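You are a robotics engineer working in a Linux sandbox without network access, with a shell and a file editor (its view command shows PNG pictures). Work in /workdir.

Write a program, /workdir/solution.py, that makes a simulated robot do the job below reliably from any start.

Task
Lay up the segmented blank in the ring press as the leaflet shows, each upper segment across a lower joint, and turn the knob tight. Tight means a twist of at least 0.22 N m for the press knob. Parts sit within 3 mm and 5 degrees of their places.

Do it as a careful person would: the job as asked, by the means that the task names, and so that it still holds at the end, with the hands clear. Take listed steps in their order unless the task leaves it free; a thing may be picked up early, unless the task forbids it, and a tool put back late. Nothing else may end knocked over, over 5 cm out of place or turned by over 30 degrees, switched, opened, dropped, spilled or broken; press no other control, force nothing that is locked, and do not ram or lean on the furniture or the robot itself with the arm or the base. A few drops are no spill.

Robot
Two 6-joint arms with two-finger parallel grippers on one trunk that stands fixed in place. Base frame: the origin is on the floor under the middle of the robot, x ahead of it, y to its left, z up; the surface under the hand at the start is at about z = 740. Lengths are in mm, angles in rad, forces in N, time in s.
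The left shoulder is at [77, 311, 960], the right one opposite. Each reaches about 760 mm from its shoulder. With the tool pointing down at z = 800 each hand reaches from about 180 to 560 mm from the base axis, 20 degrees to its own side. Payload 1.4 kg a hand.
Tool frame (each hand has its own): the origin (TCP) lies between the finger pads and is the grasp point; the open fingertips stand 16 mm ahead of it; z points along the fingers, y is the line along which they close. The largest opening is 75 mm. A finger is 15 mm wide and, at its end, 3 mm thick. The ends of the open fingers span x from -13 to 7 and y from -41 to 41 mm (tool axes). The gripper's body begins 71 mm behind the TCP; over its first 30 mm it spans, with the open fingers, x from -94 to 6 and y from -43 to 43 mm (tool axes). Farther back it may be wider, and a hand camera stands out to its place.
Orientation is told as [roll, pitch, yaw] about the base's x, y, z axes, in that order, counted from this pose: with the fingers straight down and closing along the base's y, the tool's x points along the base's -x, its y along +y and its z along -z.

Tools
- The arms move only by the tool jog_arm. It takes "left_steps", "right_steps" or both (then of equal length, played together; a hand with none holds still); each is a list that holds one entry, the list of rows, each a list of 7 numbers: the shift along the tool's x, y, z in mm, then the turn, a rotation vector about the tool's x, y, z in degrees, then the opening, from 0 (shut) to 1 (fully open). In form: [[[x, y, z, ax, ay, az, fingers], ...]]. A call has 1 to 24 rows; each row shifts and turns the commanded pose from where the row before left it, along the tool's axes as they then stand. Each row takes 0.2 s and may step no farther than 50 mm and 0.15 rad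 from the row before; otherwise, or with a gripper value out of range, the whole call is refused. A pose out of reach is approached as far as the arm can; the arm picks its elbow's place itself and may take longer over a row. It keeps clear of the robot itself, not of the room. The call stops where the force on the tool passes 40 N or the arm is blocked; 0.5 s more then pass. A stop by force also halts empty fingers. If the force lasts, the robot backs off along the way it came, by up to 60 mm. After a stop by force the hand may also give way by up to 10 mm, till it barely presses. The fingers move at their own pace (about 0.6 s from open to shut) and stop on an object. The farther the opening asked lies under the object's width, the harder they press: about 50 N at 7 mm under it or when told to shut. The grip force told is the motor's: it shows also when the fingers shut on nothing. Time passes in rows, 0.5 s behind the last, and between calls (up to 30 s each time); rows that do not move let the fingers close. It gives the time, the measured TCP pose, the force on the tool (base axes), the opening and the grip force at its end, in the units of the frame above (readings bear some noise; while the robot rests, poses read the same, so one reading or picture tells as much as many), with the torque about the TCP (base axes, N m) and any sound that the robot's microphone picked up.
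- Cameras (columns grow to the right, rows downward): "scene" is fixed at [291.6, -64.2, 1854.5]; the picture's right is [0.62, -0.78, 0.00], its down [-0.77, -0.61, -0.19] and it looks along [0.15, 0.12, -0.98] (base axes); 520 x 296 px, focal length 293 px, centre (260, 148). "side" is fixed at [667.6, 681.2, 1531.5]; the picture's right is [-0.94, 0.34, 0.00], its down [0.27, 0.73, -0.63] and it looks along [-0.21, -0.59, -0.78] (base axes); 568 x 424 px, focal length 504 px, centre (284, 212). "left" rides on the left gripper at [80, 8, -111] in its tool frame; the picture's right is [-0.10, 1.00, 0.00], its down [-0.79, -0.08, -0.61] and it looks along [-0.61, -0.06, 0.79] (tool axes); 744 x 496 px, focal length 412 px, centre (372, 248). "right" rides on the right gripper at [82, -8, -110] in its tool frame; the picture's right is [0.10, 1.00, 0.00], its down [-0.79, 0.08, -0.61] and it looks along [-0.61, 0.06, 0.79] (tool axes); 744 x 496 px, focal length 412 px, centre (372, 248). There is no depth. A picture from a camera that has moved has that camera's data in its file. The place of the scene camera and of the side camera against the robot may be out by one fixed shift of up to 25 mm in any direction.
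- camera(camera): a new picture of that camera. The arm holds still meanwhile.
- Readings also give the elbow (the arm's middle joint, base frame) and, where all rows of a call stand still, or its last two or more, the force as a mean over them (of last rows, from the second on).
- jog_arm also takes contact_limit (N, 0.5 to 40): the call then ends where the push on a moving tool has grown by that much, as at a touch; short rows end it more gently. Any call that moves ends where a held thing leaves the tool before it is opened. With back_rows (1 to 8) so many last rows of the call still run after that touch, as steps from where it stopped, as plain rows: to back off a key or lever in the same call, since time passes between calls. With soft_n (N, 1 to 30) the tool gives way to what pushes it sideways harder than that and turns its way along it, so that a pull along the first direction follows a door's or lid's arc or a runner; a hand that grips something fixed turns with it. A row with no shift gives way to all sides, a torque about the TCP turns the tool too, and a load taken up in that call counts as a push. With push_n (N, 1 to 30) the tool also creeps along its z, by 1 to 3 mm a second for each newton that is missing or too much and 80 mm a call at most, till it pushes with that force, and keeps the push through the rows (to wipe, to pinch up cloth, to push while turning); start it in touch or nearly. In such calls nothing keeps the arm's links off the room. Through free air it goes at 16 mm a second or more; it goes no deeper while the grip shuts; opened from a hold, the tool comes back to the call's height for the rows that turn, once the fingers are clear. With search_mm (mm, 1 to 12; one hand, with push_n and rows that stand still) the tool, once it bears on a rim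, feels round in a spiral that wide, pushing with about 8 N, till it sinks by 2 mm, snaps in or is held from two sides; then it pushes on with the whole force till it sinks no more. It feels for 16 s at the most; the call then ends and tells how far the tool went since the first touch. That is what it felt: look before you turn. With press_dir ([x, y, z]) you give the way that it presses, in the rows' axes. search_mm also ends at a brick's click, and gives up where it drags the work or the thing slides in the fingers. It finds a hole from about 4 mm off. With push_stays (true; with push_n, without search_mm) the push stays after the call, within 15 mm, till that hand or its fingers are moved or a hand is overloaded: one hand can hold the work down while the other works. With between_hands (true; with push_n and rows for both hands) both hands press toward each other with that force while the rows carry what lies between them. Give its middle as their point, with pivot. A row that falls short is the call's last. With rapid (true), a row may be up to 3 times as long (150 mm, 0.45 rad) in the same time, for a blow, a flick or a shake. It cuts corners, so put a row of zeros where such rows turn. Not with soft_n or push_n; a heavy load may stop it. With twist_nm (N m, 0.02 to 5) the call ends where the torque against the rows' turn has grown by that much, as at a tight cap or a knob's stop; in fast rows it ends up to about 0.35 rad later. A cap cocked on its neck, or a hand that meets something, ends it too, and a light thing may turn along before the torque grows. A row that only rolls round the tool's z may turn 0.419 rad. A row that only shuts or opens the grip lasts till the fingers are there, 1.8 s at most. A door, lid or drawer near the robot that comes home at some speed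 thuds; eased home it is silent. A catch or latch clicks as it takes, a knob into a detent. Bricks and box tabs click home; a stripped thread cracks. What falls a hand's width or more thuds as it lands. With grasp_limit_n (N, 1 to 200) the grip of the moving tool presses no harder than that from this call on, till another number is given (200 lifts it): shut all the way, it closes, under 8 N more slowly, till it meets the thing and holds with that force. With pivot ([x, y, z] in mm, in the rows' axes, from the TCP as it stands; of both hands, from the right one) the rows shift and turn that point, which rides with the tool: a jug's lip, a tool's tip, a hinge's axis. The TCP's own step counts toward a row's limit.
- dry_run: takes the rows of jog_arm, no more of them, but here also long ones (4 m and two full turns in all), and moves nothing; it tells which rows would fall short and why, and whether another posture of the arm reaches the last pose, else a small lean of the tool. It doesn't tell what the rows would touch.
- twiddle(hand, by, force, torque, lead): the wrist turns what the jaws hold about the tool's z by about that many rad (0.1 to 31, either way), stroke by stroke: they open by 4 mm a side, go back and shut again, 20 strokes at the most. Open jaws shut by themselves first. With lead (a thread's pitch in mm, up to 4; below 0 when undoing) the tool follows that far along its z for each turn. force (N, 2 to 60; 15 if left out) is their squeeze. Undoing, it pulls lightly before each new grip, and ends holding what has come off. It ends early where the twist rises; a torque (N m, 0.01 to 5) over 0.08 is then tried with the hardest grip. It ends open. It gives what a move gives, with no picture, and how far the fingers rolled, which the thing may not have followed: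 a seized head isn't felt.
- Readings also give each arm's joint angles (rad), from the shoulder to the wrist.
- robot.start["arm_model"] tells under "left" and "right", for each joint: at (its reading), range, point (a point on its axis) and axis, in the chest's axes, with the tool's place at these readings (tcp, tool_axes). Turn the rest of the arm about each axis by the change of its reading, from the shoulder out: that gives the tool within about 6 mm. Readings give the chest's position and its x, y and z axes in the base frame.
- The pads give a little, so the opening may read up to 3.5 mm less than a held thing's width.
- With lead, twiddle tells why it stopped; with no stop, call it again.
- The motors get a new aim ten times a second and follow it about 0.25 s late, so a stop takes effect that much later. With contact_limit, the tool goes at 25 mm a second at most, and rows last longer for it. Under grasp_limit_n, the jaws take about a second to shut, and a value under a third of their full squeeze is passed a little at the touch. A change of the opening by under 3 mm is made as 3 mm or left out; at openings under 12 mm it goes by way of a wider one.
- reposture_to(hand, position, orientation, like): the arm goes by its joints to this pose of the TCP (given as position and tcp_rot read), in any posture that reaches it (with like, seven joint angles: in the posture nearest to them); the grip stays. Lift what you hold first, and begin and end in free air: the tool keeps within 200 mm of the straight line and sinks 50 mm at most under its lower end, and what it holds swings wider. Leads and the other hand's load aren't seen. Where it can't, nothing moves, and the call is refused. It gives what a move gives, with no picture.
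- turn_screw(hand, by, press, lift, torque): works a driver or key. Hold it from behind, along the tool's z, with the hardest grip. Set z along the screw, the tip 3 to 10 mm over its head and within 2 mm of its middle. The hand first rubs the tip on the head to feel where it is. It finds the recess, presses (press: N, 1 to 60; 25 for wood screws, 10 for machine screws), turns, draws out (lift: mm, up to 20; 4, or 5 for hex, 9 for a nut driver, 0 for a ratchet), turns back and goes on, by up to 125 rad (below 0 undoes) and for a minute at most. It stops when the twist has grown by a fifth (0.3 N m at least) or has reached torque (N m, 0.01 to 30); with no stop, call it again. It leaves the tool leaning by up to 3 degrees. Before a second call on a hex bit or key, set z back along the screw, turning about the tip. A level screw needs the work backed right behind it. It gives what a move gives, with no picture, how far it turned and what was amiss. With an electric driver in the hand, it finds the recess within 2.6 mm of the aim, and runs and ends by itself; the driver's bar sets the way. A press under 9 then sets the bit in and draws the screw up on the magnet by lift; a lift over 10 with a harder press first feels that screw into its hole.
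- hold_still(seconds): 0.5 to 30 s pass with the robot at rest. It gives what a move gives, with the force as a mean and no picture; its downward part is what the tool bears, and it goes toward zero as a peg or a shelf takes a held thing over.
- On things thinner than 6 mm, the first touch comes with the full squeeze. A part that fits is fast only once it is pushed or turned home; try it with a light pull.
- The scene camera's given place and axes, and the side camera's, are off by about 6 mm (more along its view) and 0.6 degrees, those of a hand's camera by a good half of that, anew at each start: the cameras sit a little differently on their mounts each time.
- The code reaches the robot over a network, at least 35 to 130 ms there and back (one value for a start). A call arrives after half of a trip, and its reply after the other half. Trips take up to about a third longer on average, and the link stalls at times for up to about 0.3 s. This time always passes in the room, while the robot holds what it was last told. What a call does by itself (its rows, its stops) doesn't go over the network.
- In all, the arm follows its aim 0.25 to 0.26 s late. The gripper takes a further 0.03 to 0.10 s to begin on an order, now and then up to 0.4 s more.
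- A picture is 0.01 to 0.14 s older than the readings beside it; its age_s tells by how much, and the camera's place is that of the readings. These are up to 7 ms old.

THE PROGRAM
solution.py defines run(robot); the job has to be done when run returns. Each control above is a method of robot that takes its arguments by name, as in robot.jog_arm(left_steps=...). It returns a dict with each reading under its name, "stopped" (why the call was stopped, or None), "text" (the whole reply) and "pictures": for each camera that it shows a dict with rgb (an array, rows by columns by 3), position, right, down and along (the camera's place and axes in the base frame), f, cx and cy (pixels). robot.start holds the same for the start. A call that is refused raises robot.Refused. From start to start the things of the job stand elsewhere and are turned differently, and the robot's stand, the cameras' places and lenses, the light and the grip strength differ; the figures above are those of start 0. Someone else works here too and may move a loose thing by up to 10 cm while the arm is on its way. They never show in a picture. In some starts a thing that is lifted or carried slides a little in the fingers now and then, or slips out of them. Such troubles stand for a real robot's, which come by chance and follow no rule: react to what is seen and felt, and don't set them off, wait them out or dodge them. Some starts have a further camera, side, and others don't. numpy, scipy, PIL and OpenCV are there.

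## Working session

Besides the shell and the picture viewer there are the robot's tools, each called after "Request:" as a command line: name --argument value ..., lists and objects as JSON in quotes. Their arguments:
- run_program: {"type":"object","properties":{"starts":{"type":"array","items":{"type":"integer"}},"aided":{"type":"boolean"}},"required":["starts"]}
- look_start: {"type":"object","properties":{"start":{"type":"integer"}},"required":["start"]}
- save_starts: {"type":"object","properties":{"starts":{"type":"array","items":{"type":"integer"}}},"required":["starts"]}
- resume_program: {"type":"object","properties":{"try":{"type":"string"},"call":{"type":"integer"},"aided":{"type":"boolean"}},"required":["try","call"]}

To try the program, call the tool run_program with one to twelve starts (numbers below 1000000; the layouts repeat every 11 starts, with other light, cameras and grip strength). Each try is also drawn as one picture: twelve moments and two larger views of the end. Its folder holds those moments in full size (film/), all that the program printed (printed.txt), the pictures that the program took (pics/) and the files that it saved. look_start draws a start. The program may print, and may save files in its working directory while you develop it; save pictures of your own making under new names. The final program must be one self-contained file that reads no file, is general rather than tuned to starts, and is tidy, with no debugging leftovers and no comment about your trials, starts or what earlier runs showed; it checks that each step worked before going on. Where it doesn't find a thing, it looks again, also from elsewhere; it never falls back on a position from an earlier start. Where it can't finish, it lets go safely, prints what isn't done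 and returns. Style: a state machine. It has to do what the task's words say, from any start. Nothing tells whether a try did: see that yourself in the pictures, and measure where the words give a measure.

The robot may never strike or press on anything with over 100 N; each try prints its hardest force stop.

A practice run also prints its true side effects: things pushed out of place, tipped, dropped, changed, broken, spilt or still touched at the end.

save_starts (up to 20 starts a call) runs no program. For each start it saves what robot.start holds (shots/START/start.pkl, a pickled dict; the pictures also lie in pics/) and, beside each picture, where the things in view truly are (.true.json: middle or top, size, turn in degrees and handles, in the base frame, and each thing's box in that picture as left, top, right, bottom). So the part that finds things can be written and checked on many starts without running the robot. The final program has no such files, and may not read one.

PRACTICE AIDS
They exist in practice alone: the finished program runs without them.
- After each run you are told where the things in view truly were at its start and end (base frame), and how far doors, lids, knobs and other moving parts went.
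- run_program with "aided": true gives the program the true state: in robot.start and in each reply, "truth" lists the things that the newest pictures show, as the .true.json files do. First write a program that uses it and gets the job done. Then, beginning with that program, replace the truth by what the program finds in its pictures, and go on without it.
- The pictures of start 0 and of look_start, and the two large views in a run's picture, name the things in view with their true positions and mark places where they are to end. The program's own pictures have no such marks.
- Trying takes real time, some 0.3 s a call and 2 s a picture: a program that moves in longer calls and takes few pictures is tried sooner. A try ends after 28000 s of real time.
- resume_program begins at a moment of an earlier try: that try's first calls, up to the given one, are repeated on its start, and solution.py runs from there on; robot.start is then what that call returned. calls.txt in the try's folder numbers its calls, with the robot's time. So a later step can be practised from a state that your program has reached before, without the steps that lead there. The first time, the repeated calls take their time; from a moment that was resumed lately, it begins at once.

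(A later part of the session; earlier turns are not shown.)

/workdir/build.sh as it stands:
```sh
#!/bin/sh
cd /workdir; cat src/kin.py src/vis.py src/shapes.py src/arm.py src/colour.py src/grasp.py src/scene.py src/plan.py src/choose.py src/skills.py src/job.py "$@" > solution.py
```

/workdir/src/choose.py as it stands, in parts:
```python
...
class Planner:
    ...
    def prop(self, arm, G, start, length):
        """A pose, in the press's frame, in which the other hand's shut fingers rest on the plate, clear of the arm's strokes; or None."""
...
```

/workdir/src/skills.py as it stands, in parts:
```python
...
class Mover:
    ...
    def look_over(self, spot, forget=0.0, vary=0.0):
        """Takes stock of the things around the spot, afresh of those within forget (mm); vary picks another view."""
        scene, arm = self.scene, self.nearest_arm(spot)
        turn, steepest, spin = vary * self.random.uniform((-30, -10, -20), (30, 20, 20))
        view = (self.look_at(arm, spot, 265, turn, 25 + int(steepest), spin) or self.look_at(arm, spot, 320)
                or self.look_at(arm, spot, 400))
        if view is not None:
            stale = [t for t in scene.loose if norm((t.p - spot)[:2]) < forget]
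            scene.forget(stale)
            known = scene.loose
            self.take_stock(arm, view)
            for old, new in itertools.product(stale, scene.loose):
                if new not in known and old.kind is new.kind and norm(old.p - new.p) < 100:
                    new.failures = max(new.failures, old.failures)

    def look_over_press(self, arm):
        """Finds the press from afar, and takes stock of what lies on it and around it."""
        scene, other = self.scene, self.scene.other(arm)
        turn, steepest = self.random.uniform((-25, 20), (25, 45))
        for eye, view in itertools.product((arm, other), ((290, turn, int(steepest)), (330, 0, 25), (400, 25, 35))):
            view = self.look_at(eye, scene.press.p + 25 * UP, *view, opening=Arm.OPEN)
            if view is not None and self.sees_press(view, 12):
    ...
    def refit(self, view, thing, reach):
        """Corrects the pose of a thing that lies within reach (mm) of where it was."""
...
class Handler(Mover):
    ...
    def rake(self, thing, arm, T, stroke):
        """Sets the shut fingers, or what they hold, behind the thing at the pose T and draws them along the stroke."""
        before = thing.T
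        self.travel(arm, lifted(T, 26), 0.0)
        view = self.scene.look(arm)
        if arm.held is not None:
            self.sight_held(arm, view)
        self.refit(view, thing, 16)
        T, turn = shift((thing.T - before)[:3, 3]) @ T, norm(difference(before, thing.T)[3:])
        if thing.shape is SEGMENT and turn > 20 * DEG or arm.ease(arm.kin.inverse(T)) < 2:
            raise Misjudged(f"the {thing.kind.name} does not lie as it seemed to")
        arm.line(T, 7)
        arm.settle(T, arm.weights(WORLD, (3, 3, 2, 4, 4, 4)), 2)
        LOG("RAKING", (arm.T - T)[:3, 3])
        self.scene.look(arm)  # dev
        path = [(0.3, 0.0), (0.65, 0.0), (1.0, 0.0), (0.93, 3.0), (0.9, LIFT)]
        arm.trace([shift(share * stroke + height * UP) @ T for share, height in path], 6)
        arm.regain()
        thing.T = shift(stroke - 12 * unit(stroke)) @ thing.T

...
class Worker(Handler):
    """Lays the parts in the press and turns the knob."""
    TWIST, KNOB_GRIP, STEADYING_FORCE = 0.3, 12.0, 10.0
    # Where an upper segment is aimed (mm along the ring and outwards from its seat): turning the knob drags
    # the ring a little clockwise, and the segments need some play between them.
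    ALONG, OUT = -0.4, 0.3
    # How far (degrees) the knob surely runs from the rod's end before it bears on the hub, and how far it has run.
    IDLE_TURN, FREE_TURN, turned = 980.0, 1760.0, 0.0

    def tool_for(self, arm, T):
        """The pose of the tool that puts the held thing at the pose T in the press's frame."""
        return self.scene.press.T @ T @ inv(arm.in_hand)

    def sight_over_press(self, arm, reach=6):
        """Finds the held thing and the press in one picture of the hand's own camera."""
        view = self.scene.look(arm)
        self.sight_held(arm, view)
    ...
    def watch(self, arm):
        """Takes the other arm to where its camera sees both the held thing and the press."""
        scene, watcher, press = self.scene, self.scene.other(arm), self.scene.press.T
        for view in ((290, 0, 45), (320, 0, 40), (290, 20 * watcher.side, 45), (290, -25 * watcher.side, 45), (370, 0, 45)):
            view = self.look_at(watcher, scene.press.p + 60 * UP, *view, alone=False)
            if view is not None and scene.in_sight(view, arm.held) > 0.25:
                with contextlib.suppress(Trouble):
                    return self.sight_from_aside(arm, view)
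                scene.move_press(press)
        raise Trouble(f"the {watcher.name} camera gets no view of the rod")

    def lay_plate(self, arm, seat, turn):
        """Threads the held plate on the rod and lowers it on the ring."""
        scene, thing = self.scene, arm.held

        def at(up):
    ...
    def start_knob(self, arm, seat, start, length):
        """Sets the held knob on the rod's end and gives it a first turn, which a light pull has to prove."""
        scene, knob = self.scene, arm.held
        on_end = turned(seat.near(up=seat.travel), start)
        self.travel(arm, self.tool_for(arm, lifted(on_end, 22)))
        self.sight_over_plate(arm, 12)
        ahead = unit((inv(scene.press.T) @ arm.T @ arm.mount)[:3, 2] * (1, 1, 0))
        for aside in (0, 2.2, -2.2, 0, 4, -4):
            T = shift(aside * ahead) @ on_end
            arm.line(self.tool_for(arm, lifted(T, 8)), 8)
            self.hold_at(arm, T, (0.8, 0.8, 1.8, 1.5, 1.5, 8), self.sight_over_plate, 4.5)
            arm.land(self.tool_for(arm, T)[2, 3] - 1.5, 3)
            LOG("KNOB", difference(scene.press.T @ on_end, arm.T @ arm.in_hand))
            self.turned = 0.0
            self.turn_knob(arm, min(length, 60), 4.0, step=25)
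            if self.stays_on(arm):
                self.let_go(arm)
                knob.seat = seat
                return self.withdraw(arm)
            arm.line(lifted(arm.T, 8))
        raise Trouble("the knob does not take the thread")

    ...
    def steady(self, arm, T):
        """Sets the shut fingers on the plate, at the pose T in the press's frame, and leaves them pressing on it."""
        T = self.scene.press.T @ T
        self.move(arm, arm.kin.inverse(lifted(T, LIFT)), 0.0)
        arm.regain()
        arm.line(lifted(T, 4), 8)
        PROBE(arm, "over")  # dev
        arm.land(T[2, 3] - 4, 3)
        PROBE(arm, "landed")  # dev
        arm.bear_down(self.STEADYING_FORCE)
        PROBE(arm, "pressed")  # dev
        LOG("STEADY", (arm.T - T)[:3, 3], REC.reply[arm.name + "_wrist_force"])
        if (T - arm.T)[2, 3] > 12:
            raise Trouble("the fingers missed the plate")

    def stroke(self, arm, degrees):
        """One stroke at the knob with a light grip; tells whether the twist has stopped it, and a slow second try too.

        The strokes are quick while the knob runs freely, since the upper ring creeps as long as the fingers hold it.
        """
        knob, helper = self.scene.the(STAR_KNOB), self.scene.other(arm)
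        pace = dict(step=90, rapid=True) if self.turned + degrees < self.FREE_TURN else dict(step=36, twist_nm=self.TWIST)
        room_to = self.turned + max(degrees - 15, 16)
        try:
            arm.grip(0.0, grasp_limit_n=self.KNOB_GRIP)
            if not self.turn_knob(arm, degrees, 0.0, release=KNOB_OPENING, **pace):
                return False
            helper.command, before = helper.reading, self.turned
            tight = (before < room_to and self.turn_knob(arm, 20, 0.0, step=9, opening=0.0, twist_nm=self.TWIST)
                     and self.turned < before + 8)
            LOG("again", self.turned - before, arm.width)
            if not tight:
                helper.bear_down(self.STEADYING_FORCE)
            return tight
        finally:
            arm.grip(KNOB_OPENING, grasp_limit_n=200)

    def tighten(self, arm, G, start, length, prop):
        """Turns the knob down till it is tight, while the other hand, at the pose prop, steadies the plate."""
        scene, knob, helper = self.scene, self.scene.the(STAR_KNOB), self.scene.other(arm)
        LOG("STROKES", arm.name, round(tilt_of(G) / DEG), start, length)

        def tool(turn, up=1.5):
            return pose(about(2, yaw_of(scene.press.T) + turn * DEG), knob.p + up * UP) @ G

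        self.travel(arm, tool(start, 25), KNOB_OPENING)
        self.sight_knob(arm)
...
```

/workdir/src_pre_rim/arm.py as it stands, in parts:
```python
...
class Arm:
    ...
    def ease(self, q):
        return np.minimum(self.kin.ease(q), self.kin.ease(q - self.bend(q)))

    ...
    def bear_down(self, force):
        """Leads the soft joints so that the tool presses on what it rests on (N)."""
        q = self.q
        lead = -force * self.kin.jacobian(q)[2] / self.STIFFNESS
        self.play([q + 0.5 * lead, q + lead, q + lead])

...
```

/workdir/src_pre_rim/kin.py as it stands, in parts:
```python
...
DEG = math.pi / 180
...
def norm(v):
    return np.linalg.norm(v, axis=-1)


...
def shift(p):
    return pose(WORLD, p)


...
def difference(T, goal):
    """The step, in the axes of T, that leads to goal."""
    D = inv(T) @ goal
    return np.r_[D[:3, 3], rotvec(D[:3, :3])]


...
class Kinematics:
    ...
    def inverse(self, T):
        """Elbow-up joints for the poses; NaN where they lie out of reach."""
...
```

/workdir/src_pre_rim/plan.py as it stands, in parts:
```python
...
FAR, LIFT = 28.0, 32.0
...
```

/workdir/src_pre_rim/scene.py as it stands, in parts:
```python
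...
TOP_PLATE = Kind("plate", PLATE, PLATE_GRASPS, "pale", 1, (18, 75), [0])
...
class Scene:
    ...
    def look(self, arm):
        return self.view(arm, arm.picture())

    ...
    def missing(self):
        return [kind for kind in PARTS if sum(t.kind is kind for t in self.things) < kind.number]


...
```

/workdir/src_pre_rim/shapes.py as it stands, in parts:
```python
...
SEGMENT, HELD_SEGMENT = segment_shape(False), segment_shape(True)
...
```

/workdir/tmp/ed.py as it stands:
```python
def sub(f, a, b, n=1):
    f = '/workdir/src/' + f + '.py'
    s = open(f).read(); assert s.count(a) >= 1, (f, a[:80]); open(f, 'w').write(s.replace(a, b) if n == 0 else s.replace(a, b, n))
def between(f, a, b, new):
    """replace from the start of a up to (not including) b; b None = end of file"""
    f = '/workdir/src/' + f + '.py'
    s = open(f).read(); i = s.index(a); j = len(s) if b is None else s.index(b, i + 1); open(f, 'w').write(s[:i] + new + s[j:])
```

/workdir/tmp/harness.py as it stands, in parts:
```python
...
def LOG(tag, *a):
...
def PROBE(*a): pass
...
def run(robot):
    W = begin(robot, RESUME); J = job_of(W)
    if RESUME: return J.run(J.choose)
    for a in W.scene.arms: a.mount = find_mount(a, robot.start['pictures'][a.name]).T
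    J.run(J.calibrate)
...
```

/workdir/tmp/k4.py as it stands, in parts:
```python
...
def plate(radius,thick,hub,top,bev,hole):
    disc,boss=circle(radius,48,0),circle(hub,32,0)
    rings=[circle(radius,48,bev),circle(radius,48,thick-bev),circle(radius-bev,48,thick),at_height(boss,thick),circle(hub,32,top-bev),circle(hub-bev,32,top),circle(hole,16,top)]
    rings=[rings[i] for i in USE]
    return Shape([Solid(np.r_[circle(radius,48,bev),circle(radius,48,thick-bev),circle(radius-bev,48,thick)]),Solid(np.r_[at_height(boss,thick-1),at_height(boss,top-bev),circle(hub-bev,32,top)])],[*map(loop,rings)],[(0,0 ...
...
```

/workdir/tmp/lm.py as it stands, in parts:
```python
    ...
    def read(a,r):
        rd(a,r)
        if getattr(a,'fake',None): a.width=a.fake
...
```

```bash
cd /workdir; cat src/scene.py
```

```text
# --------------------------------------------------------------------------- what stands where

class Kind:
    """A sort of thing: shape, grasps, colour, number, the radii of its patch in a picture, and the ways it lies."""

    def __init__(self, name, shape, grasps, material, number, radii, yaws, sides=()):
        self.name, self.shape, self.grasps = name, shape, grasps
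        self.material, self.number, self.radii = material, number, radii
        self.upright = about(2, np.array(yaws) * DEG)
        self.rests = np.concatenate([self.upright] + [about(2, np.array(turns) * DEG) @ R for R, turns in sides])


SEGMENT_SIDES = [(about(0, -90 * DEG), range(0, 180, 15)), (about(0, 90 * DEG), range(0, 180, 15)),
                 (about(1, 90 * DEG) @ about(2, MITRE), range(0, 360, 20))]
SEGMENT_ASKEW = np.concatenate([about(2, np.arange(0, 360, 20) * DEG) @ about(1, math.acos(1 - k / 50)) @ about(2, 2.4 * k)
                                for k in range(51)])
WALNUT = Kind("walnut segment", SEGMENT, SEGMENT_GRASPS, "walnut", 8, (7.5, 30), range(0, 360, 15), SEGMENT_SIDES)
MAPLE = Kind("maple segment", SEGMENT, SEGMENT_GRASPS, "pale", 4, (6.5, 26), range(0, 360, 15), SEGMENT_SIDES)
PADAUK = Kind("padauk segment", SEGMENT, SEGMENT_GRASPS, "padauk", 4, (6.5, 30), range(0, 360, 15), SEGMENT_SIDES)
TOP_PLATE = Kind("plate", PLATE, PLATE_GRASPS, "pale", 1, (18, 75), [0])
STAR_KNOB = Kind("knob", KNOB, KNOB_GRASPS, "black", 1, (7, 26), range(0, 60, 15),
                 [(about(0, 27 * DEG), range(0, 360, 30))])
RING_PRESS = Kind("press", PRESS, ROD_GRASPS, "pale", 1, (24, 100), (0, 22))
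PARTS = [TOP_PLATE, PADAUK, WALNUT, MAPLE, STAR_KNOB]


class Seat:
    """The place of a part in the press's frame, and how far it is under the rod's end; layers count from the trough up."""

    def __init__(self, kind, layer, degrees=0.0):
        self.kind, self.layer = kind, layer
        if kind.shape is SEGMENT:
            self.T = pose(about(2, degrees * DEG)) @ pose(about(2, -90 * DEG), (RING_RADIUS, 0, BED + THICK * (layer + 0.5)))
        else:
            self.T = shift((BED + 2 * THICK + PLATE_TOP * (layer - 2)) * UP)
        self.travel = ROD_TOP - self.T[2, 3]

    def near(self, along=0.0, out=0.0, up=0.0, tip=0.0, end=0.0):
        """A pose beside the seat, with the outer edge raised by tip and the right end lowered by end (degrees)."""
        return self.T @ pose(about(0, tip * DEG) @ about(1, end * DEG), (along, out, up))

    def adjoins(self, other):
        return other is not self and other.layer == self.layer and norm(other.T[:3, 3] - self.T[:3, 3]) < 45


# The leaflet's steps; angles count anticlockwise from the side of the press that is farthest from the robot.
LEAFLET = [[Seat(WALNUT, 0, 0)], [Seat(WALNUT, 0, a) for a in (45, 90, 135)],
           [Seat(WALNUT, 0, a) for a in (180, 225, 270, 315)],
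           [Seat(MAPLE, 1, 22.5 + a) for a in (0, 90, 180, 270)],
           [Seat(PADAUK, 1, 67.5 + a) for a in (0, 90, 180, 270)],
           [Seat(TOP_PLATE, 2)], [Seat(STAR_KNOB, 3)]]


class Thing:
    """A thing with its pose, the trust in that pose, and its seat in the press once it is laid."""

    def __init__(self, kind, T, trust=0.0):
        self.kind, self.shape, self.T, self.trust = kind, kind.shape, T, trust
        self.seat = None
        self.failures = 0

    @property
    def p(self):
        return self.T[:3, 3]

    @property
    def body(self):
        return self.shape.solids, self.T, 0.5

    @property
    def upright(self):
        return self.T[2, 2] > 0.8

    @property
    def on_edge(self):
        return self.shape is SEGMENT and not self.upright

    @property
    def grasps(self):
        return EDGEWISE_GRASPS if self.on_edge else self.kind.grasps

    @property
    def stance(self):
        """The frame of its grasps: level for a segment on edge or one that leans in the press."""
        if self.on_edge:
            across = self.T[:3, 2]
            along = unit(np.cross(across, UP))
            return pose(np.c_[along, across, np.cross(along, across)], self.p)
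        if self.shape is SEGMENT and self.p[2] > MAT_Z + 18 and self.T[2, 2] > 0.93:
            return pose(about(2, yaw_of(self.T)), self.p)
        return self.T

    @property
    def in_stance(self):
        """Its pose in that frame once the fingers have squared it up."""
        return inv(self.stance) @ self.T if self.on_edge else np.eye(4)


class Scene:
    """The arms, the press with what is laid in it, the loose parts and the furniture around them."""

    def __init__(self, robot):
        self.arms = [Arm(robot, "left"), Arm(robot, "right")]
        self.press, self.things, self.first_sighting = None, [], None
        self.maybe_askew = set()
        self.home = pose(WORLD, (570, 0, MAT_Z))
        self.given = self.home
        self.grid = np.mgrid[225:751:25, -550:551:25, 0:1].reshape(3, -1).T.astype(float)
        self.unseen = np.ones(len(self.grid))

    @property
    def spots(self):
        """Points all over the part of the table where things may lie."""
        return self.grid + (0, self.home[1, 3], MAT_Z + 10)

    @property
    def mat(self):
        """The mat as a body that hides the feet of things behind it."""
        return [MAT], self.home, 0.0

    @property
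    def loose(self):
        held = [arm.held for arm in self.arms]
        return [t for t in self.things if t.seat is None and t not in held]

    @property
    def laid(self):
        return [t for t in self.things if t.seat is not None]

    @property
    def strays(self):
        """The things that lie on the press, but not in a seat."""
        return [t for t in self.loose if norm((t.p - self.press.p)[:2]) < 92]

    def open_seats(self, seats):
        taken = [t.seat for t in self.things]
        return [seat for seat in seats if seat not in taken]

    def next_seats(self):
        """The seats that may be filled now; the lower ring grows from its ends, so that only its last gap is tight."""
        seats = next(filter(None, map(self.open_seats, LEAFLET)), [])
        return [s for s in seats if s.layer == 0 and any(s.adjoins(t.seat) for t in self.laid)] or seats

    def seats_for(self, stray, seats):
        """Of the seats, the one that is nearest to the stray, unless another stray is in its way."""
        places = np.array([apply(self.press.T, seat.T[:3, 3]) for seat in seats])
        nearest = norm(places - stray.p).argmin()
        return [] if any(norm(t.p - places[nearest]) < 34 for t in self.strays if t is not stray) else [seats[nearest]]

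    def forget(self, things):
        self.things = [t for t in self.things if t not in things]

    def the(self, kind):
        return next(t for t in self.things if t.kind is kind)

    def other(self, arm):
        return self.arms[arm is self.arms[0]]

    def off_mat(self, pts):
        """How far the points are beyond the mat's edge."""
        return (np.abs(pts[..., :2] - self.home[:2, 3]) - MAT_HALF).max(-1)

    def behind_mat(self, p):
        return p[0] > self.home[0, 3] + MAT_HALF[0] and abs(p[1] - self.home[1, 3]) < MAT_HALF[1] + 20

    def on_mat(self, pts, margin=0.0):
        return self.off_mat(pts) < -margin

    def ground(self, pts, margin=0.0):
        return np.where(self.on_mat(pts, margin), MAT_Z, TABLE_Z)

    def bodies(self, *left_out):
        return [t.body for t in [self.press] + self.things if t is not None and t not in left_out]

    def view(self, arm, picture):
        other = self.other(arm)
        return View(picture, arm.T @ arm.mount, hand_bodies(arm.T, arm.width) + whole_hand(other.side, other.T, other.width))

    def look(self, arm):
        return self.view(arm, arm.picture())

    def move_press(self, T):
        for thing in self.laid:
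            thing.T = rigid(T @ inv(self.press.T) @ thing.T)
        self.press.T = rigid(T)

    def sight_press(self, view):
        """The best fit of the press, sought where it was and at the broad pale patches of the view."""
        others, best = self.bodies(self.press), Fit(self.home)
        for start in self.press_guesses(view):
            middle = start[:3, 3]
            ray, reach = unit(middle - view.eye), int(32 * view.scale_at(middle))
            turns = [rot(ray * roll * DEG) @ about(2, yaw * DEG) for roll in (0, -4, 4) for yaw in (0, -7, 7)]
            guesses = [pose(R @ start[:3, :3], middle + ray * depth) for R in turns for depth in (0, -14, 14)]
            fit = search(view, PRESS, guesses, reach, (30, 30, 20, 4, 4, 8), others, keep=5)
            for _ in range(2):
                if 0.3 < fit.quality < 0.76:
                    guesses = [shift(ray * depth) @ fit.T for depth in (0, -4, 4, -9, 9)]
                    fit = search(view, PRESS, guesses, reach // 3, (30, 30, 20, 4, 4, 8), others, keep=5)
            best = max(best, fit, key=lambda fit: fit.quality)
            if best.quality > 0.7:
                break
        return best

    def press_guesses(self, view):
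        if self.press is not None:
            yield from self.press.T @ pose(RING_PRESS.rests)
        colours = self.colours(view)
        for spot in colours.patches(RING_PRESS.material, colours.free, RING_PRESS.radii)[:3]:
            yield from pose(RING_PRESS.rests, (*spot[:2], MAT_Z))

    def colours(self, view):
        return Colours(view, self.on_mat, self.on_table)

    def on_table(self, pts):
        x, y = pts[..., 0] - self.home[0, 3], np.abs(pts[..., 1] - self.home[1, 3])
        return (x > -380) & (x < 192) & (y < 600)

    def may_lie(self, pts):
        """Whether the points are on the table and off the boards at its sides."""
        boards = (pts[..., 0] > self.home[0, 3] - 75) & (np.abs(pts[..., 1] - self.home[1, 3]) > 452)
        return self.on_table(pts) & ~boards

    def in_sight(self, view, thing):
        """The share of a thing that the view should show."""
        return view.sees(apply(thing.T, thing.shape.corners), self.bodies(thing)).mean()

    def hover(self, shape, T, margin=0.0):
        """How far above the mat or the table a shape is."""
        pts = apply(T, shape.dots)
        return (pts[..., 2] - self.ground(pts, margin)).min(-1)

    def grounding(self, shape, T, bodies=()):
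        """How likely (0 to 1) the shape rests in that pose on the ground or the bodies, wherever the mat's edge runs."""
        margin = -EDGE_DOUBT if self.on_mat(T[:3, 3], -EDGE_DOUBT) else math.inf
        miss = max(self.gap(shape, T, bodies, margin), -self.hover(shape, T, EDGE_DOUBT), 0.0)
        return 1 / (1 + (miss / 12) ** 2)

    def lowered(self, view, shape, T, margin=0.0):
        """The pose moved along the line of sight till the shape touches the ground."""
        ray = T[:3, 3] - view.eye
        return shift(-ray / ray[2] * self.hover(shape, T, margin)) @ T

    def lying(self, kind, spot):
        """The poses in which the kind may lie at the spot, leaning ones too at the mat's edge."""
        turns, beyond = [kind.rests], np.abs(spot[:2] - self.home[:2, 3]) - MAT_HALF
        if abs(beyond.max()) < kind.shape.radius:
            outward = WORLD[beyond.argmax()] * np.sign(spot - self.home[:3, 3])
            turns += [rot(np.cross(UP, outward) * lean * DEG) @ kind.upright for lean in (12, 23)]
        T = pose(np.concatenate(turns), spot)
        return shift(-self.hover(kind.shape, T)[:, None] * UP) @ T

    def identify(self, colours, open_pixels, kind, spot, others):
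        """The best fit of the kind to the patch of colour at the spot."""
        view, shape, others, spread = colours.view, kind.shape, others + [self.mat], (9, 9, 1.2, 3, 3, 15)
        poses = colours.matches(kind.material, open_pixels, shape, self.lying(kind, spot))[:8]
        fits = [refine(view, shape, self.lowered(view, shape, T), spread, others, reaches=(9, 7, 5, 4, 3, 2.2, 1.6, 1.6))
                for T in poses]
        if shape is KNOB or shape is SEGMENT and not self.on_mat(spot, 25):
            for rests in np.split(kind.rests, [len(kind.upright)]):
                guesses = [self.lowered(view, shape, T, 0.0 if shape is KNOB else math.inf) for T in pose(rests, spot)]
                fits.append(search(view, shape, guesses, int(16 * view.scale_at(spot)), spread, others, keep=4))
        if shape is PLATE and self.may_lie(spot):
            middles = spot + np.r_[np.zeros((1, 3)), circle(26, 6, 0), circle(50, 12, 0)]
            guesses = [self.lowered(view, shape, T) for T in shift(middles)]
            fits.append(search(view, shape, guesses, int(14 * view.scale_at(spot)), (15, 15, 4, 3, 3, 15), others, keep=4))
        best = Fit(None)
        for fit in fits:
            fit.quality *= min(1.0, fit.seen / 0.65) * self.grounding(shape, fit.T)
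            if fit.quality > best.quality:
                inside, around = colours.shares(kind.material, open_pixels, (shape.solids, fit.T, 0))
                fit.quality *= min(1.0, inside / 0.55) * min(1.0, 1.3 - around)
                best = max(best, fit, key=lambda fit: fit.quality)
        return best

    def find_afresh(self, view, thing):
        """The best fit of a loose thing, however it lies, to the patches of its colour near its place."""
        colours, others, kind = self.colours(view), self.bodies(thing), thing.kind
        open_pixels = colours.free & ~view.mask(others, 4)
        spots = [spot for spot in colours.patches(kind.material, open_pixels, kind.radii) if norm((spot - thing.p)[:2]) < 32]
        fits = [self.identify(colours, open_pixels, kind, spot, others) for spot in spots[:2]]
        return max(fits, key=lambda fit: fit.quality, default=Fit(thing.T))

    def detect_seated(self, colours):
        """The segments that lie in or near the seats that are next to be filled."""
        view, fixed, found = colours.view, self.bodies(*self.strays), []
        open_pixels = colours.free & ~view.mask([t.body for t in self.laid if t.seat.layer], 2)
        for seat in next(filter(None, map(self.open_seats, LEAFLET[:5])), []):
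            guesses = [self.press.T @ turned(seat.near(up=up), turn) for up in (0, 4) for turn in (0, -10, 10)]
            if colours.shares(seat.kind.material, open_pixels, (SEGMENT.solids, guesses[0], 0))[0] > 0.5:
                fit = search(view, SEGMENT, guesses, int(8 * view.scale_at(self.press.p)), (6, 6, 3, 8, 8, 10), fixed)
                if fit.quality * min(1.0, fit.seen / 0.55) > 0.55:
                    found.append(Thing(seat.kind, fit.T, fit.quality))
        return found

    def detect(self, colours):
        """The loose things that a view shows."""
        view, found = colours.view, self.detect_seated(colours)
        fixed = self.bodies(*self.loose)
        for kind in PARTS:
            bodies = fixed + [thing.body for thing in found]
            open_pixels = colours.free & ~view.mask(bodies, 4)
            for spot in colours.patches(kind.material, open_pixels, kind.radii)[:12]:
                if open_pixels[tuple(np.round(view.project(spot)).astype(int)[::-1])]:
                    fit = self.identify(colours, open_pixels, kind, spot, bodies)
                    if fit.quality > 0.48 and self.may_lie(fit.T[:3, 3]) and self.gap(kind.shape, fit.T, fixed, EDGE_DOUBT) > -7:
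                        found.append(Thing(kind, fit.T, fit.quality - norm(spot - view.eye) / 2500))
                        bodies = bodies + [found[-1].body]
                        open_pixels = open_pixels & ~view.mask(bodies[-1:], 4)
        return found

    def detect_askew(self, colours, kind):
        """A segment of the kind that lies anyhow, on the press or against other things; or None."""
        view, known = colours.view, self.bodies()
        alike = view.mask([t.body for t in self.things if t.kind.material == kind.material], 3)
        coloured = colours.masks[kind.material] & ~alike
        if kind.material == RING_PRESS.material:
            coloured &= ~colours.plain(view.mask([self.press.body], 3) & ~view.mask(self.bodies(self.press)))
            open_pixels = colours.free & (coloured | ~view.mask(known, 3))
        else:
            open_pixels = colours.free & (coloured | ~view.mask(self.bodies(self.press), 3))
        best = Fit(None)
        for spot in colours.patches(kind.material, open_pixels, (4.5, 30))[:3]:
            ray = (spot - view.eye) / (spot - view.eye)[2]
            poses = colours.matches(kind.material, open_pixels, SEGMENT, pose(SEGMENT_ASKEW, spot + 14 * ray))[:70]
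            guesses = [shift(rise * (T[:3, 3] - view.eye) / (T[2, 3] - view.eye[2])) @ T for T in poses for rise in (-12, 0, 14, 30)]
            guesses = [T for T in guesses if -7 < self.gap(SEGMENT, T, known) < 9]
            if guesses:
                fit = search(view, SEGMENT, guesses, 7, (10, 10, 10, 12, 12, 12), known, keep=14)
                fit = max(fit, refine(view, SEGMENT, fit.T, (10, 10, 10, 12, 12, 12), known), key=lambda fit: fit.quality)
                inside = colours.shares(kind.material, open_pixels, (SEGMENT.solids, fit.T, 0))[0]
                fit.quality *= min(1.0, fit.seen / 0.55) * min(1.0, inside / 0.6)
                fit.quality /= 1 + (self.gap(SEGMENT, fit.T, known) / 14) ** 2
                best = max(best, fit, key=lambda fit: fit.quality)
        if best.quality < 0.5 or not self.may_lie(best.T[:3, 3]):
            return None
        return Thing(kind, best.T if best.T[2, 2] > 0 else best.T @ pose(about(1, math.pi)), best.quality - 0.15)

    def bears_out(self, view, thing):
        """Whether a further view speaks for a doubtful thing, or at least does not speak against it."""
        known, colours = self.bodies(), self.colours(view)
        fit = search(view, thing.shape, [thing.T], int(8 * view.scale_at(thing.p)), (6, 6, 6, 8, 8, 8), known)
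        inside = colours.shares(thing.kind.material, colours.free, (thing.shape.solids, fit.T, 0))[0]
        return self.in_sight(view, thing) < 0.3 or fit.quality * min(1.0, inside / 0.5) > 0.5

    def gap(self, shape, T, bodies, margin=0.0):
        """How far a shape is from the ground or the nearest of the bodies; below zero if it reaches into one."""
        pts = apply(T, shape.dots)
        near = [(s, inv(B)) for solids, B, _ in bodies if norm(B[:3, 3] - T[:3, 3]) < 150 for s in solids]
        return min([self.hover(shape, T, margin)] + [s.distance(apply(back, pts)).min() for s, back in near])

    def take_stock(self, view):
        """Brings the loose things up to date with a view: better poses, new things and things that are gone."""
        colours = self.colours(view)
        around = self.spots[:, None] + circle(28, 4, 0)
        shown = view.sees(around.reshape(-1, 3), [self.press.body]).reshape(-1, 4).all(1)
        self.unseen *= np.where(shown, np.clip((norm(self.spots - view.eye) - 330) / 300, 0.1, 1.0), 1.0)
        for thing in self.loose:
            if norm(thing.p - view.eye) < 500 and self.in_sight(view, thing) > 0.7:
                if colours.shares(thing.kind.material, colours.free, thing.body)[0] < 0.25:
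                    self.things.remove(thing)
        for new in self.detect(colours):
            old = [t for t in self.loose if norm(t.p - new.p) < (25 if t.kind is new.kind else 15)]
            if all(t.trust < new.trust for t in old):
                new.failures = max([t.failures for t in old], default=0)
                self.things = [t for t in self.things if t not in old] + [new]
        for kind in PARTS:
            while sum(t.kind is kind for t in self.things) > kind.number:
                self.things.remove(min((t for t in self.loose if t.kind is kind), key=lambda t: t.trust))
        self.maybe_askew |= set(PARTS) - set(self.missing())

    def least_seen(self, near):
        """The spot around which the most table has not been seen well, spots near the given one coming first."""
        spots = self.spots
        wanted = self.unseen * (norm(spots - self.press.p) > 90) * self.may_lie(spots)
        close = norm(spots[:, None] - spots) < 90
        best = (close @ wanted / (250 + norm(spots - near))).argmax()
        self.unseen[close[best]] *= 0.5
        return spots[best]

    def missing(self):
        return [kind for kind in PARTS if sum(t.kind is kind for t in self.things) < kind.number]


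def find_mount(arm, picture):
    """The true place of the hand's camera, from the outline of the open fingers."""
    view = View(picture, arm.nominal_mount)
    guesses = [shift(arm.nominal_mount[:3, 2] * depth) for depth in (-8, -4, 0, 4, 8)]
    fit = search(view, finger_outline(arm.width), guesses, 24, (4, 4, 4, 0.3, 0.3, 0.3))
    return Fit(inv(fit.T) @ arm.nominal_mount, fit.quality)


def squared_up(T, yaw=0.0):
    """Of the eight poses in which the press looks the same, the one that is turned most nearly by the yaw."""
    return T @ pose(about(2, wrap(yaw_of(T) - yaw, 2 * MITRE) + yaw - yaw_of(T)))


def calibrate(arms, sightings):
    """Sets the arms' errors so that all sightings (arm, joints, press in the camera's frame) agree.

    Returns the pose of the press and how far (mm) each sighting still is from it.
    """
    def press_at(x):
        return pose(about(2, x[22] * DEG), (x[20], x[21], MAT_Z))

    def residuals(x):
        for arm, scores in zip(arms, x[:20].reshape(2, 10)):
            arm.set_errors(arm.USUAL_ERRORS + scores * arm.ERROR_SPREAD)
        misses = [difference(press_at(x), arm.kin.forward(joints + arm.bend(joints)) @ arm.mount @ seen)
                  for arm, joints, seen in sightings]
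        return np.r_[(np.array(misses) / [1.0, 1.0, 0.7, 0.22 * DEG, 0.22 * DEG, 0.35 * DEG]).ravel(), x[:20]]

    arm, joints, seen = sightings[0]
    first = arm.kin.forward(joints) @ arm.mount @ seen
    best = least_squares(residuals, np.r_[np.zeros(20), first[:2, 3], yaw_of(first) / DEG], loss="soft_l1", f_scale=2.0)
    return press_at(best.x), norm(residuals(best.x)[:-20].reshape(-1, 6)[:, :3])
```

```bash
cd /workdir/tmp; cat > e48.py <<'EOF'
from ed import *
sub('skills', '''        self.refit(view, thing, 16)
        T, turn = shift((thing.T - before)[:3, 3]) @ T, norm(difference(before, thing.T)[3:])
        if thing.shape is SEGMENT and turn > 20 * DEG or arm.ease(arm.kin.inverse(T)) < 2:
''', '''            with contextlib.suppress(Trouble):
                self.refit(view, thing, 16)
            turn, rise = 0.0, self.random.choice((0.0, 8.0, 14.0))
        else:
            self.refit(view, thing, 16)
            turn, rise = norm(difference(before, thing.T)[3:]), 0.0
        T = shift((thing.T - before)[:3, 3]) @ T
        if thing.shape is SEGMENT and turn > 20 * DEG or arm.ease(arm.kin.inverse(T)) < 2:
''')
sub('skills', '''        LOG("RAKING", (arm.T - T)[:3, 3])
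        self.scene.look(arm)  # dev
        path = [(0.3, 0.0), (0.65, 0.0), (1.0, 0.0), (0.93, 3.0), (0.9, LIFT)]
''', '''        LOG("RAKING", (arm.T - T)[:3, 3], float(rise))
        path = [(0.15, 0.0), (0.45, rise), (0.7, rise), (1.0, rise), (0.93, rise + 3.0), (0.9, LIFT)]
''')
sub('skills', '''        """Sets the shut fingers, or what they hold, behind the thing at the pose T and draws them along the stroke."""
''', '''        """Sets the shut fingers, or a hook that they hold, behind the thing at the pose T and draws them along the stroke.

        A hook may rise meanwhile, to roll the thing over the mat's edge.
        """
''')
sub('skills', '''                    new.failures = max(new.failures, old.failures)

''', '''                    new.failures = max(new.failures, old.failures)
            for old in stale:
                if old.kind is TOP_PLATE and TOP_PLATE in scene.missing():
                    with contextlib.suppress(Trouble):
                        self.refit(view, old, 16)
                        scene.things.append(old)

''')
sub('skills', '''    TWIST, KNOB_GRIP, STEADYING_FORCE = 0.3, 12.0, 10.0
''', '''    TWIST, KNOB_GRIP, STEADYING_FORCE = 0.3, 12.0, 14.0
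''')
sub('skills', '''    ALONG, OUT = -0.4, 0.3
    # How far (degrees) the knob surely runs from the rod's end before it bears on the hub, and how far it has run.
    IDLE_TURN, FREE_TURN, turned = 980.0, 1760.0, 0.0
''', '''    ALONG, OUT = -0.2, 0.3
    # Degrees from the rod's end: how far the knob runs before it nears the hub, how far before it can get tight,
    # and how far it has run.
    IDLE_TURN, FREE_TURN, turned = 980.0, 1850.0, 0.0
''')
sub('skills', 'for aside in (0, 2.2, -2.2, 0, 4, -4):', 'for aside in (0, 2.5, -2.5, 4, -4, 1.2, -1.2, 5.5, -5.5):')
sub('skills', '''        PROBE(arm, "landed")  # dev
        arm.bear_down(self.STEADYING_FORCE)
''', '''        PROBE(arm, "landed")  # dev
        for _ in range(2):
            arm.bear_down(self.STEADYING_FORCE)
''')
sub('skills', '''        The strokes are quick while the knob runs freely, since the upper ring creeps as long as the fingers hold it.
''', '''        The strokes are quick while the knob runs freely, which gives the upper ring the least time to creep.
''')
sub('skills', '''        """Turns the knob down till it is tight, while the other hand, at the pose prop, steadies the plate."""''',
 '''        """Turns the knob down till it is tight; as it nears the hub, the other hand steadies the plate at the pose prop."""''')
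EOF
python3 e48.py; cd ..; ./build.sh tmp/harness.py; cd tmp; (time python3 lm.py 1 8 3) 2>&1 | tail -20
```

```text
mock 8 t 3928 calls 1558 pics 720 cpu 31
[638 942s] TROUBLE the knob does not take the thread
[769 1185s] TROUBLE the knob does not take the thread
[898 1422s] TROUBLE the knob does not take the thread
[1031 1667s] TROUBLE the knob does not take the thread
[1160 1892s] TROUBLE the knob does not take the thread
[1288 2112s] TROUBLE the knob does not take the thread
[1417 2347s] TROUBLE the knob does not take the thread
[1549 2579s] TROUBLE the knob does not take the thread
[1677 2805s] TROUBLE the knob does not take the thread
[1809 3038s] TROUBLE the knob does not take the thread
[1938 3271s] TROUBLE the knob does not take the thread
[2070 3514s] TROUBLE the knob does not take the thread
[2201 3745s] TROUBLE the knob does not take the thread
Not done: the knob could not be handled. Not laid: knob. The knob is not known to be tight.
mock 3 t 3764 calls 1507 pics 705 cpu 21

real	1m15.568s
user	1m22.379s
sys	0m0.372s
```

```bash
cd /workdir/tmp; cat lm.py
```

```text
# logic mock: ideal robot, perception stubbed, offline scene
import sys;sys.path.insert(0,'/workdir/tmp')
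import mock,runpy,os,pickle,time,numpy as np
def go(n,tail):
    os.makedirs(f'/tmp/mock/start{n}',exist_ok=True);os.chdir(f'/tmp/mock/start{n}');open('log.txt','w')
    g={};exec(compile(open('/workdir/solution.py').read(),'solution.py','exec'),g);m=mock.Mock(n)
    Fit=g['Fit'];g['search']=lambda v,s,gs,*a,**k:Fit(gs[0],.9,1.);g['refine']=lambda v,s,T,*a,**k:Fit(T,.9,1.);g['find_mount']=lambda a,p:Fit(a.mount)
    L0=g['LOG'];g['LOG']=lambda t,*a:None if a and isinstance(a[0],g['View']) else L0(t,*a)
    g['save']=lambda *a:None;g['LIMIT'][0]=3000
    def cal(W):
        S=W.scene;off,P=pickle.load(open(f'/workdir/tmp/off{n}.pkl','rb'));S.press=g['Thing'](g['RING_PRESS'],P);S.given=S.home=P;K={k.name:k for k in g['PARTS']}
        S.things=[g['Thing'](K[k],T,t) for k,T,t in pickle.load(open(f'/workdir/tmp/scene{n}.pkl','rb'))];return True
    g['Mover'].calibrate=cal;g['Scene'].take_stock=lambda s,v:None
    lo=g['Mover'].look_over
    def look_over(W,spot,forget=0,vary=0):
        lo(W,spot,0,vary)
        for t in W.scene.loose:
            if np.linalg.norm((t.p-spot)[:2])<30 and 0.5<abs(t.T[2,2])<.95:
                R=t.T[:3,:3]@g['about'](1,np.pi*(t.T[2,2]<0));t.T=g['pose'](g['about'](2,g['yaw_of'](R)),(*t.p[:2],760))
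    g['Mover'].look_over=look_over
    grip=g['Arm'].grip;want=[0]
    def gr(a,o,**k):
        grip(a,o,**k)
        if o==0 and want[0]: a.fake=want[0];want[0]=0
        elif o>0: a.fake=None
        if getattr(a,'fake',None): a.width=a.fake
    rd=g['Arm'].read
    def read(a,r):
        rd(a,r)
        if getattr(a,'fake',None): a.width=a.fake
    g['Arm'].grip=gr;g['Arm'].read=read
    down=g['Handler'].reach_down
    def rdn(W,arm,thing,G,opening): down(W,arm,thing,G,opening);want[0]=8 if thing is W.scene.press else opening-17
    g['Handler'].reach_down=rdn
    def fl(W,v,t): t.T=W.scene.press.T@t.seat.near(out=.5*t.seat.layer);return np.array([0,.5*t.seat.layer,0,0,0,0]),True
    g['Worker'].fit_laid=fl;g['Arm'].bear_down=lambda a,f:None
    tk=g['Worker'].turn_knob
    def turn(W,arm,deg,sink,**k):
        if W.turned>1880: return True
        r=tk(W,arm,deg,0.,**k);want[0]=36;return r
    g['Worker'].turn_knob=turn
    line=g['Arm'].line;g['Arm'].line=lambda a,T,step=10.: None if step==3 else line(a,T,step)
    sk=g['Worker'].sight_knob
    def sight_knob(W,arm):
        o=sk(W,arm);o[2]=7-W.turned/288;return o
    g['Worker'].sight_knob=sight_knob
    t0=time.time();g['run'](m);print('mock',n,'t %.0f calls %d pics %d cpu %.0f'%(m.t,m.calls,m.pics,time.time()-t0))
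for n in sys.argv[1:]: go(int(n),None)
```

```bash
cd /workdir/tmp; python3 - <<'EOF'
s=open('lm.py').read()
s=s.replace("    t0=time.time();","    g['Worker'].stays_on=lambda W,arm:True\n    t0=time.time();")
open('lm.py','w').write(s)
EOF
(python3 lm.py 1 8 > /tmp/lm_a.txt 2>&1 & python3 lm.py 3 6 > /tmp/lm_b.txt 2>&1; wait); cat /tmp/lm_a.txt /tmp/lm_b.txt; grep -E "STEADY|STROKE|again|TIGHT" /tmp/mock/start1/log.txt | cut -c1-150 | tail -12
```

```text
mock 1 t 1007 calls 467 pics 184 cpu 17
mock 8 t 1119 calls 512 pics 197 cpu 22
mock 3 t 952 calls 451 pics 182 cpu 16
mock 6 t 1014 calls 465 pics 186 cpu 15
[601 896s] STROKE [   0.    0.    4.    0.   -0. -155.] 0 985 [-0.  -0.  -0.4] [503.5 -61. ] 0
[606 907s] STROKE [ 0.   0.   3.6 -0.   0.  85. ] 0 1105 [-0.  -0.  -0.4] [503.5 -61. ] 0
[611 918s] STROKE [  0.    0.    3.2  -0.   -0.  -35. ] 0 1225 [-0.  -0.  -0.4] [503.5 -61. ] 0
[616 928s] STROKE [   0.     0.     2.7    0.    -0.  -155. ] 0 1345 [-0.  -0.  -0.4] [503.5 -61. ] 0
[621 939s] STROKE [ 0.   0.   2.3 -0.   0.  85. ] 0 1465 [-0.  -0.  -0.4] [503.5 -61. ] 0
[626 949s] STROKE [  0.    0.    1.9  -0.   -0.  -35. ] 0 1585 [-0.  -0.  -0.4] [503.5 -61. ] 0
[631 960s] STROKE [   0.     0.     1.5    0.    -0.  -155. ] 0 1705 [-0.  -0.  -0.4] [503.5 -61. ] 0
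[636 971s] STROKE [ 0.   0.   1.1 -0.   0.  85. ] 0 1825 [-0.  -0.  -0.4] [503.5 -61. ] 0
[642 984s] STROKE [  0.    0.    0.7  -0.   -0.  -35. ] 0 1945 [-0.  -0.  -0.4] [503.5 -61. ] 0
[645 990s] again 0.00 36
[646 992s] STROKE [   0.     0.     0.2    0.    -0.  -155. ] 0 1945 [0. 0. 0.] [503.5 -61. ] 0
[649 1000s] TIGHT 1945.00
```

```bash
cd /workdir; ./build.sh tmp/harness.py; cp solution.py sol_048.py; rm -rf src_048; cp -r src src_048
```

```text
(no output)
```

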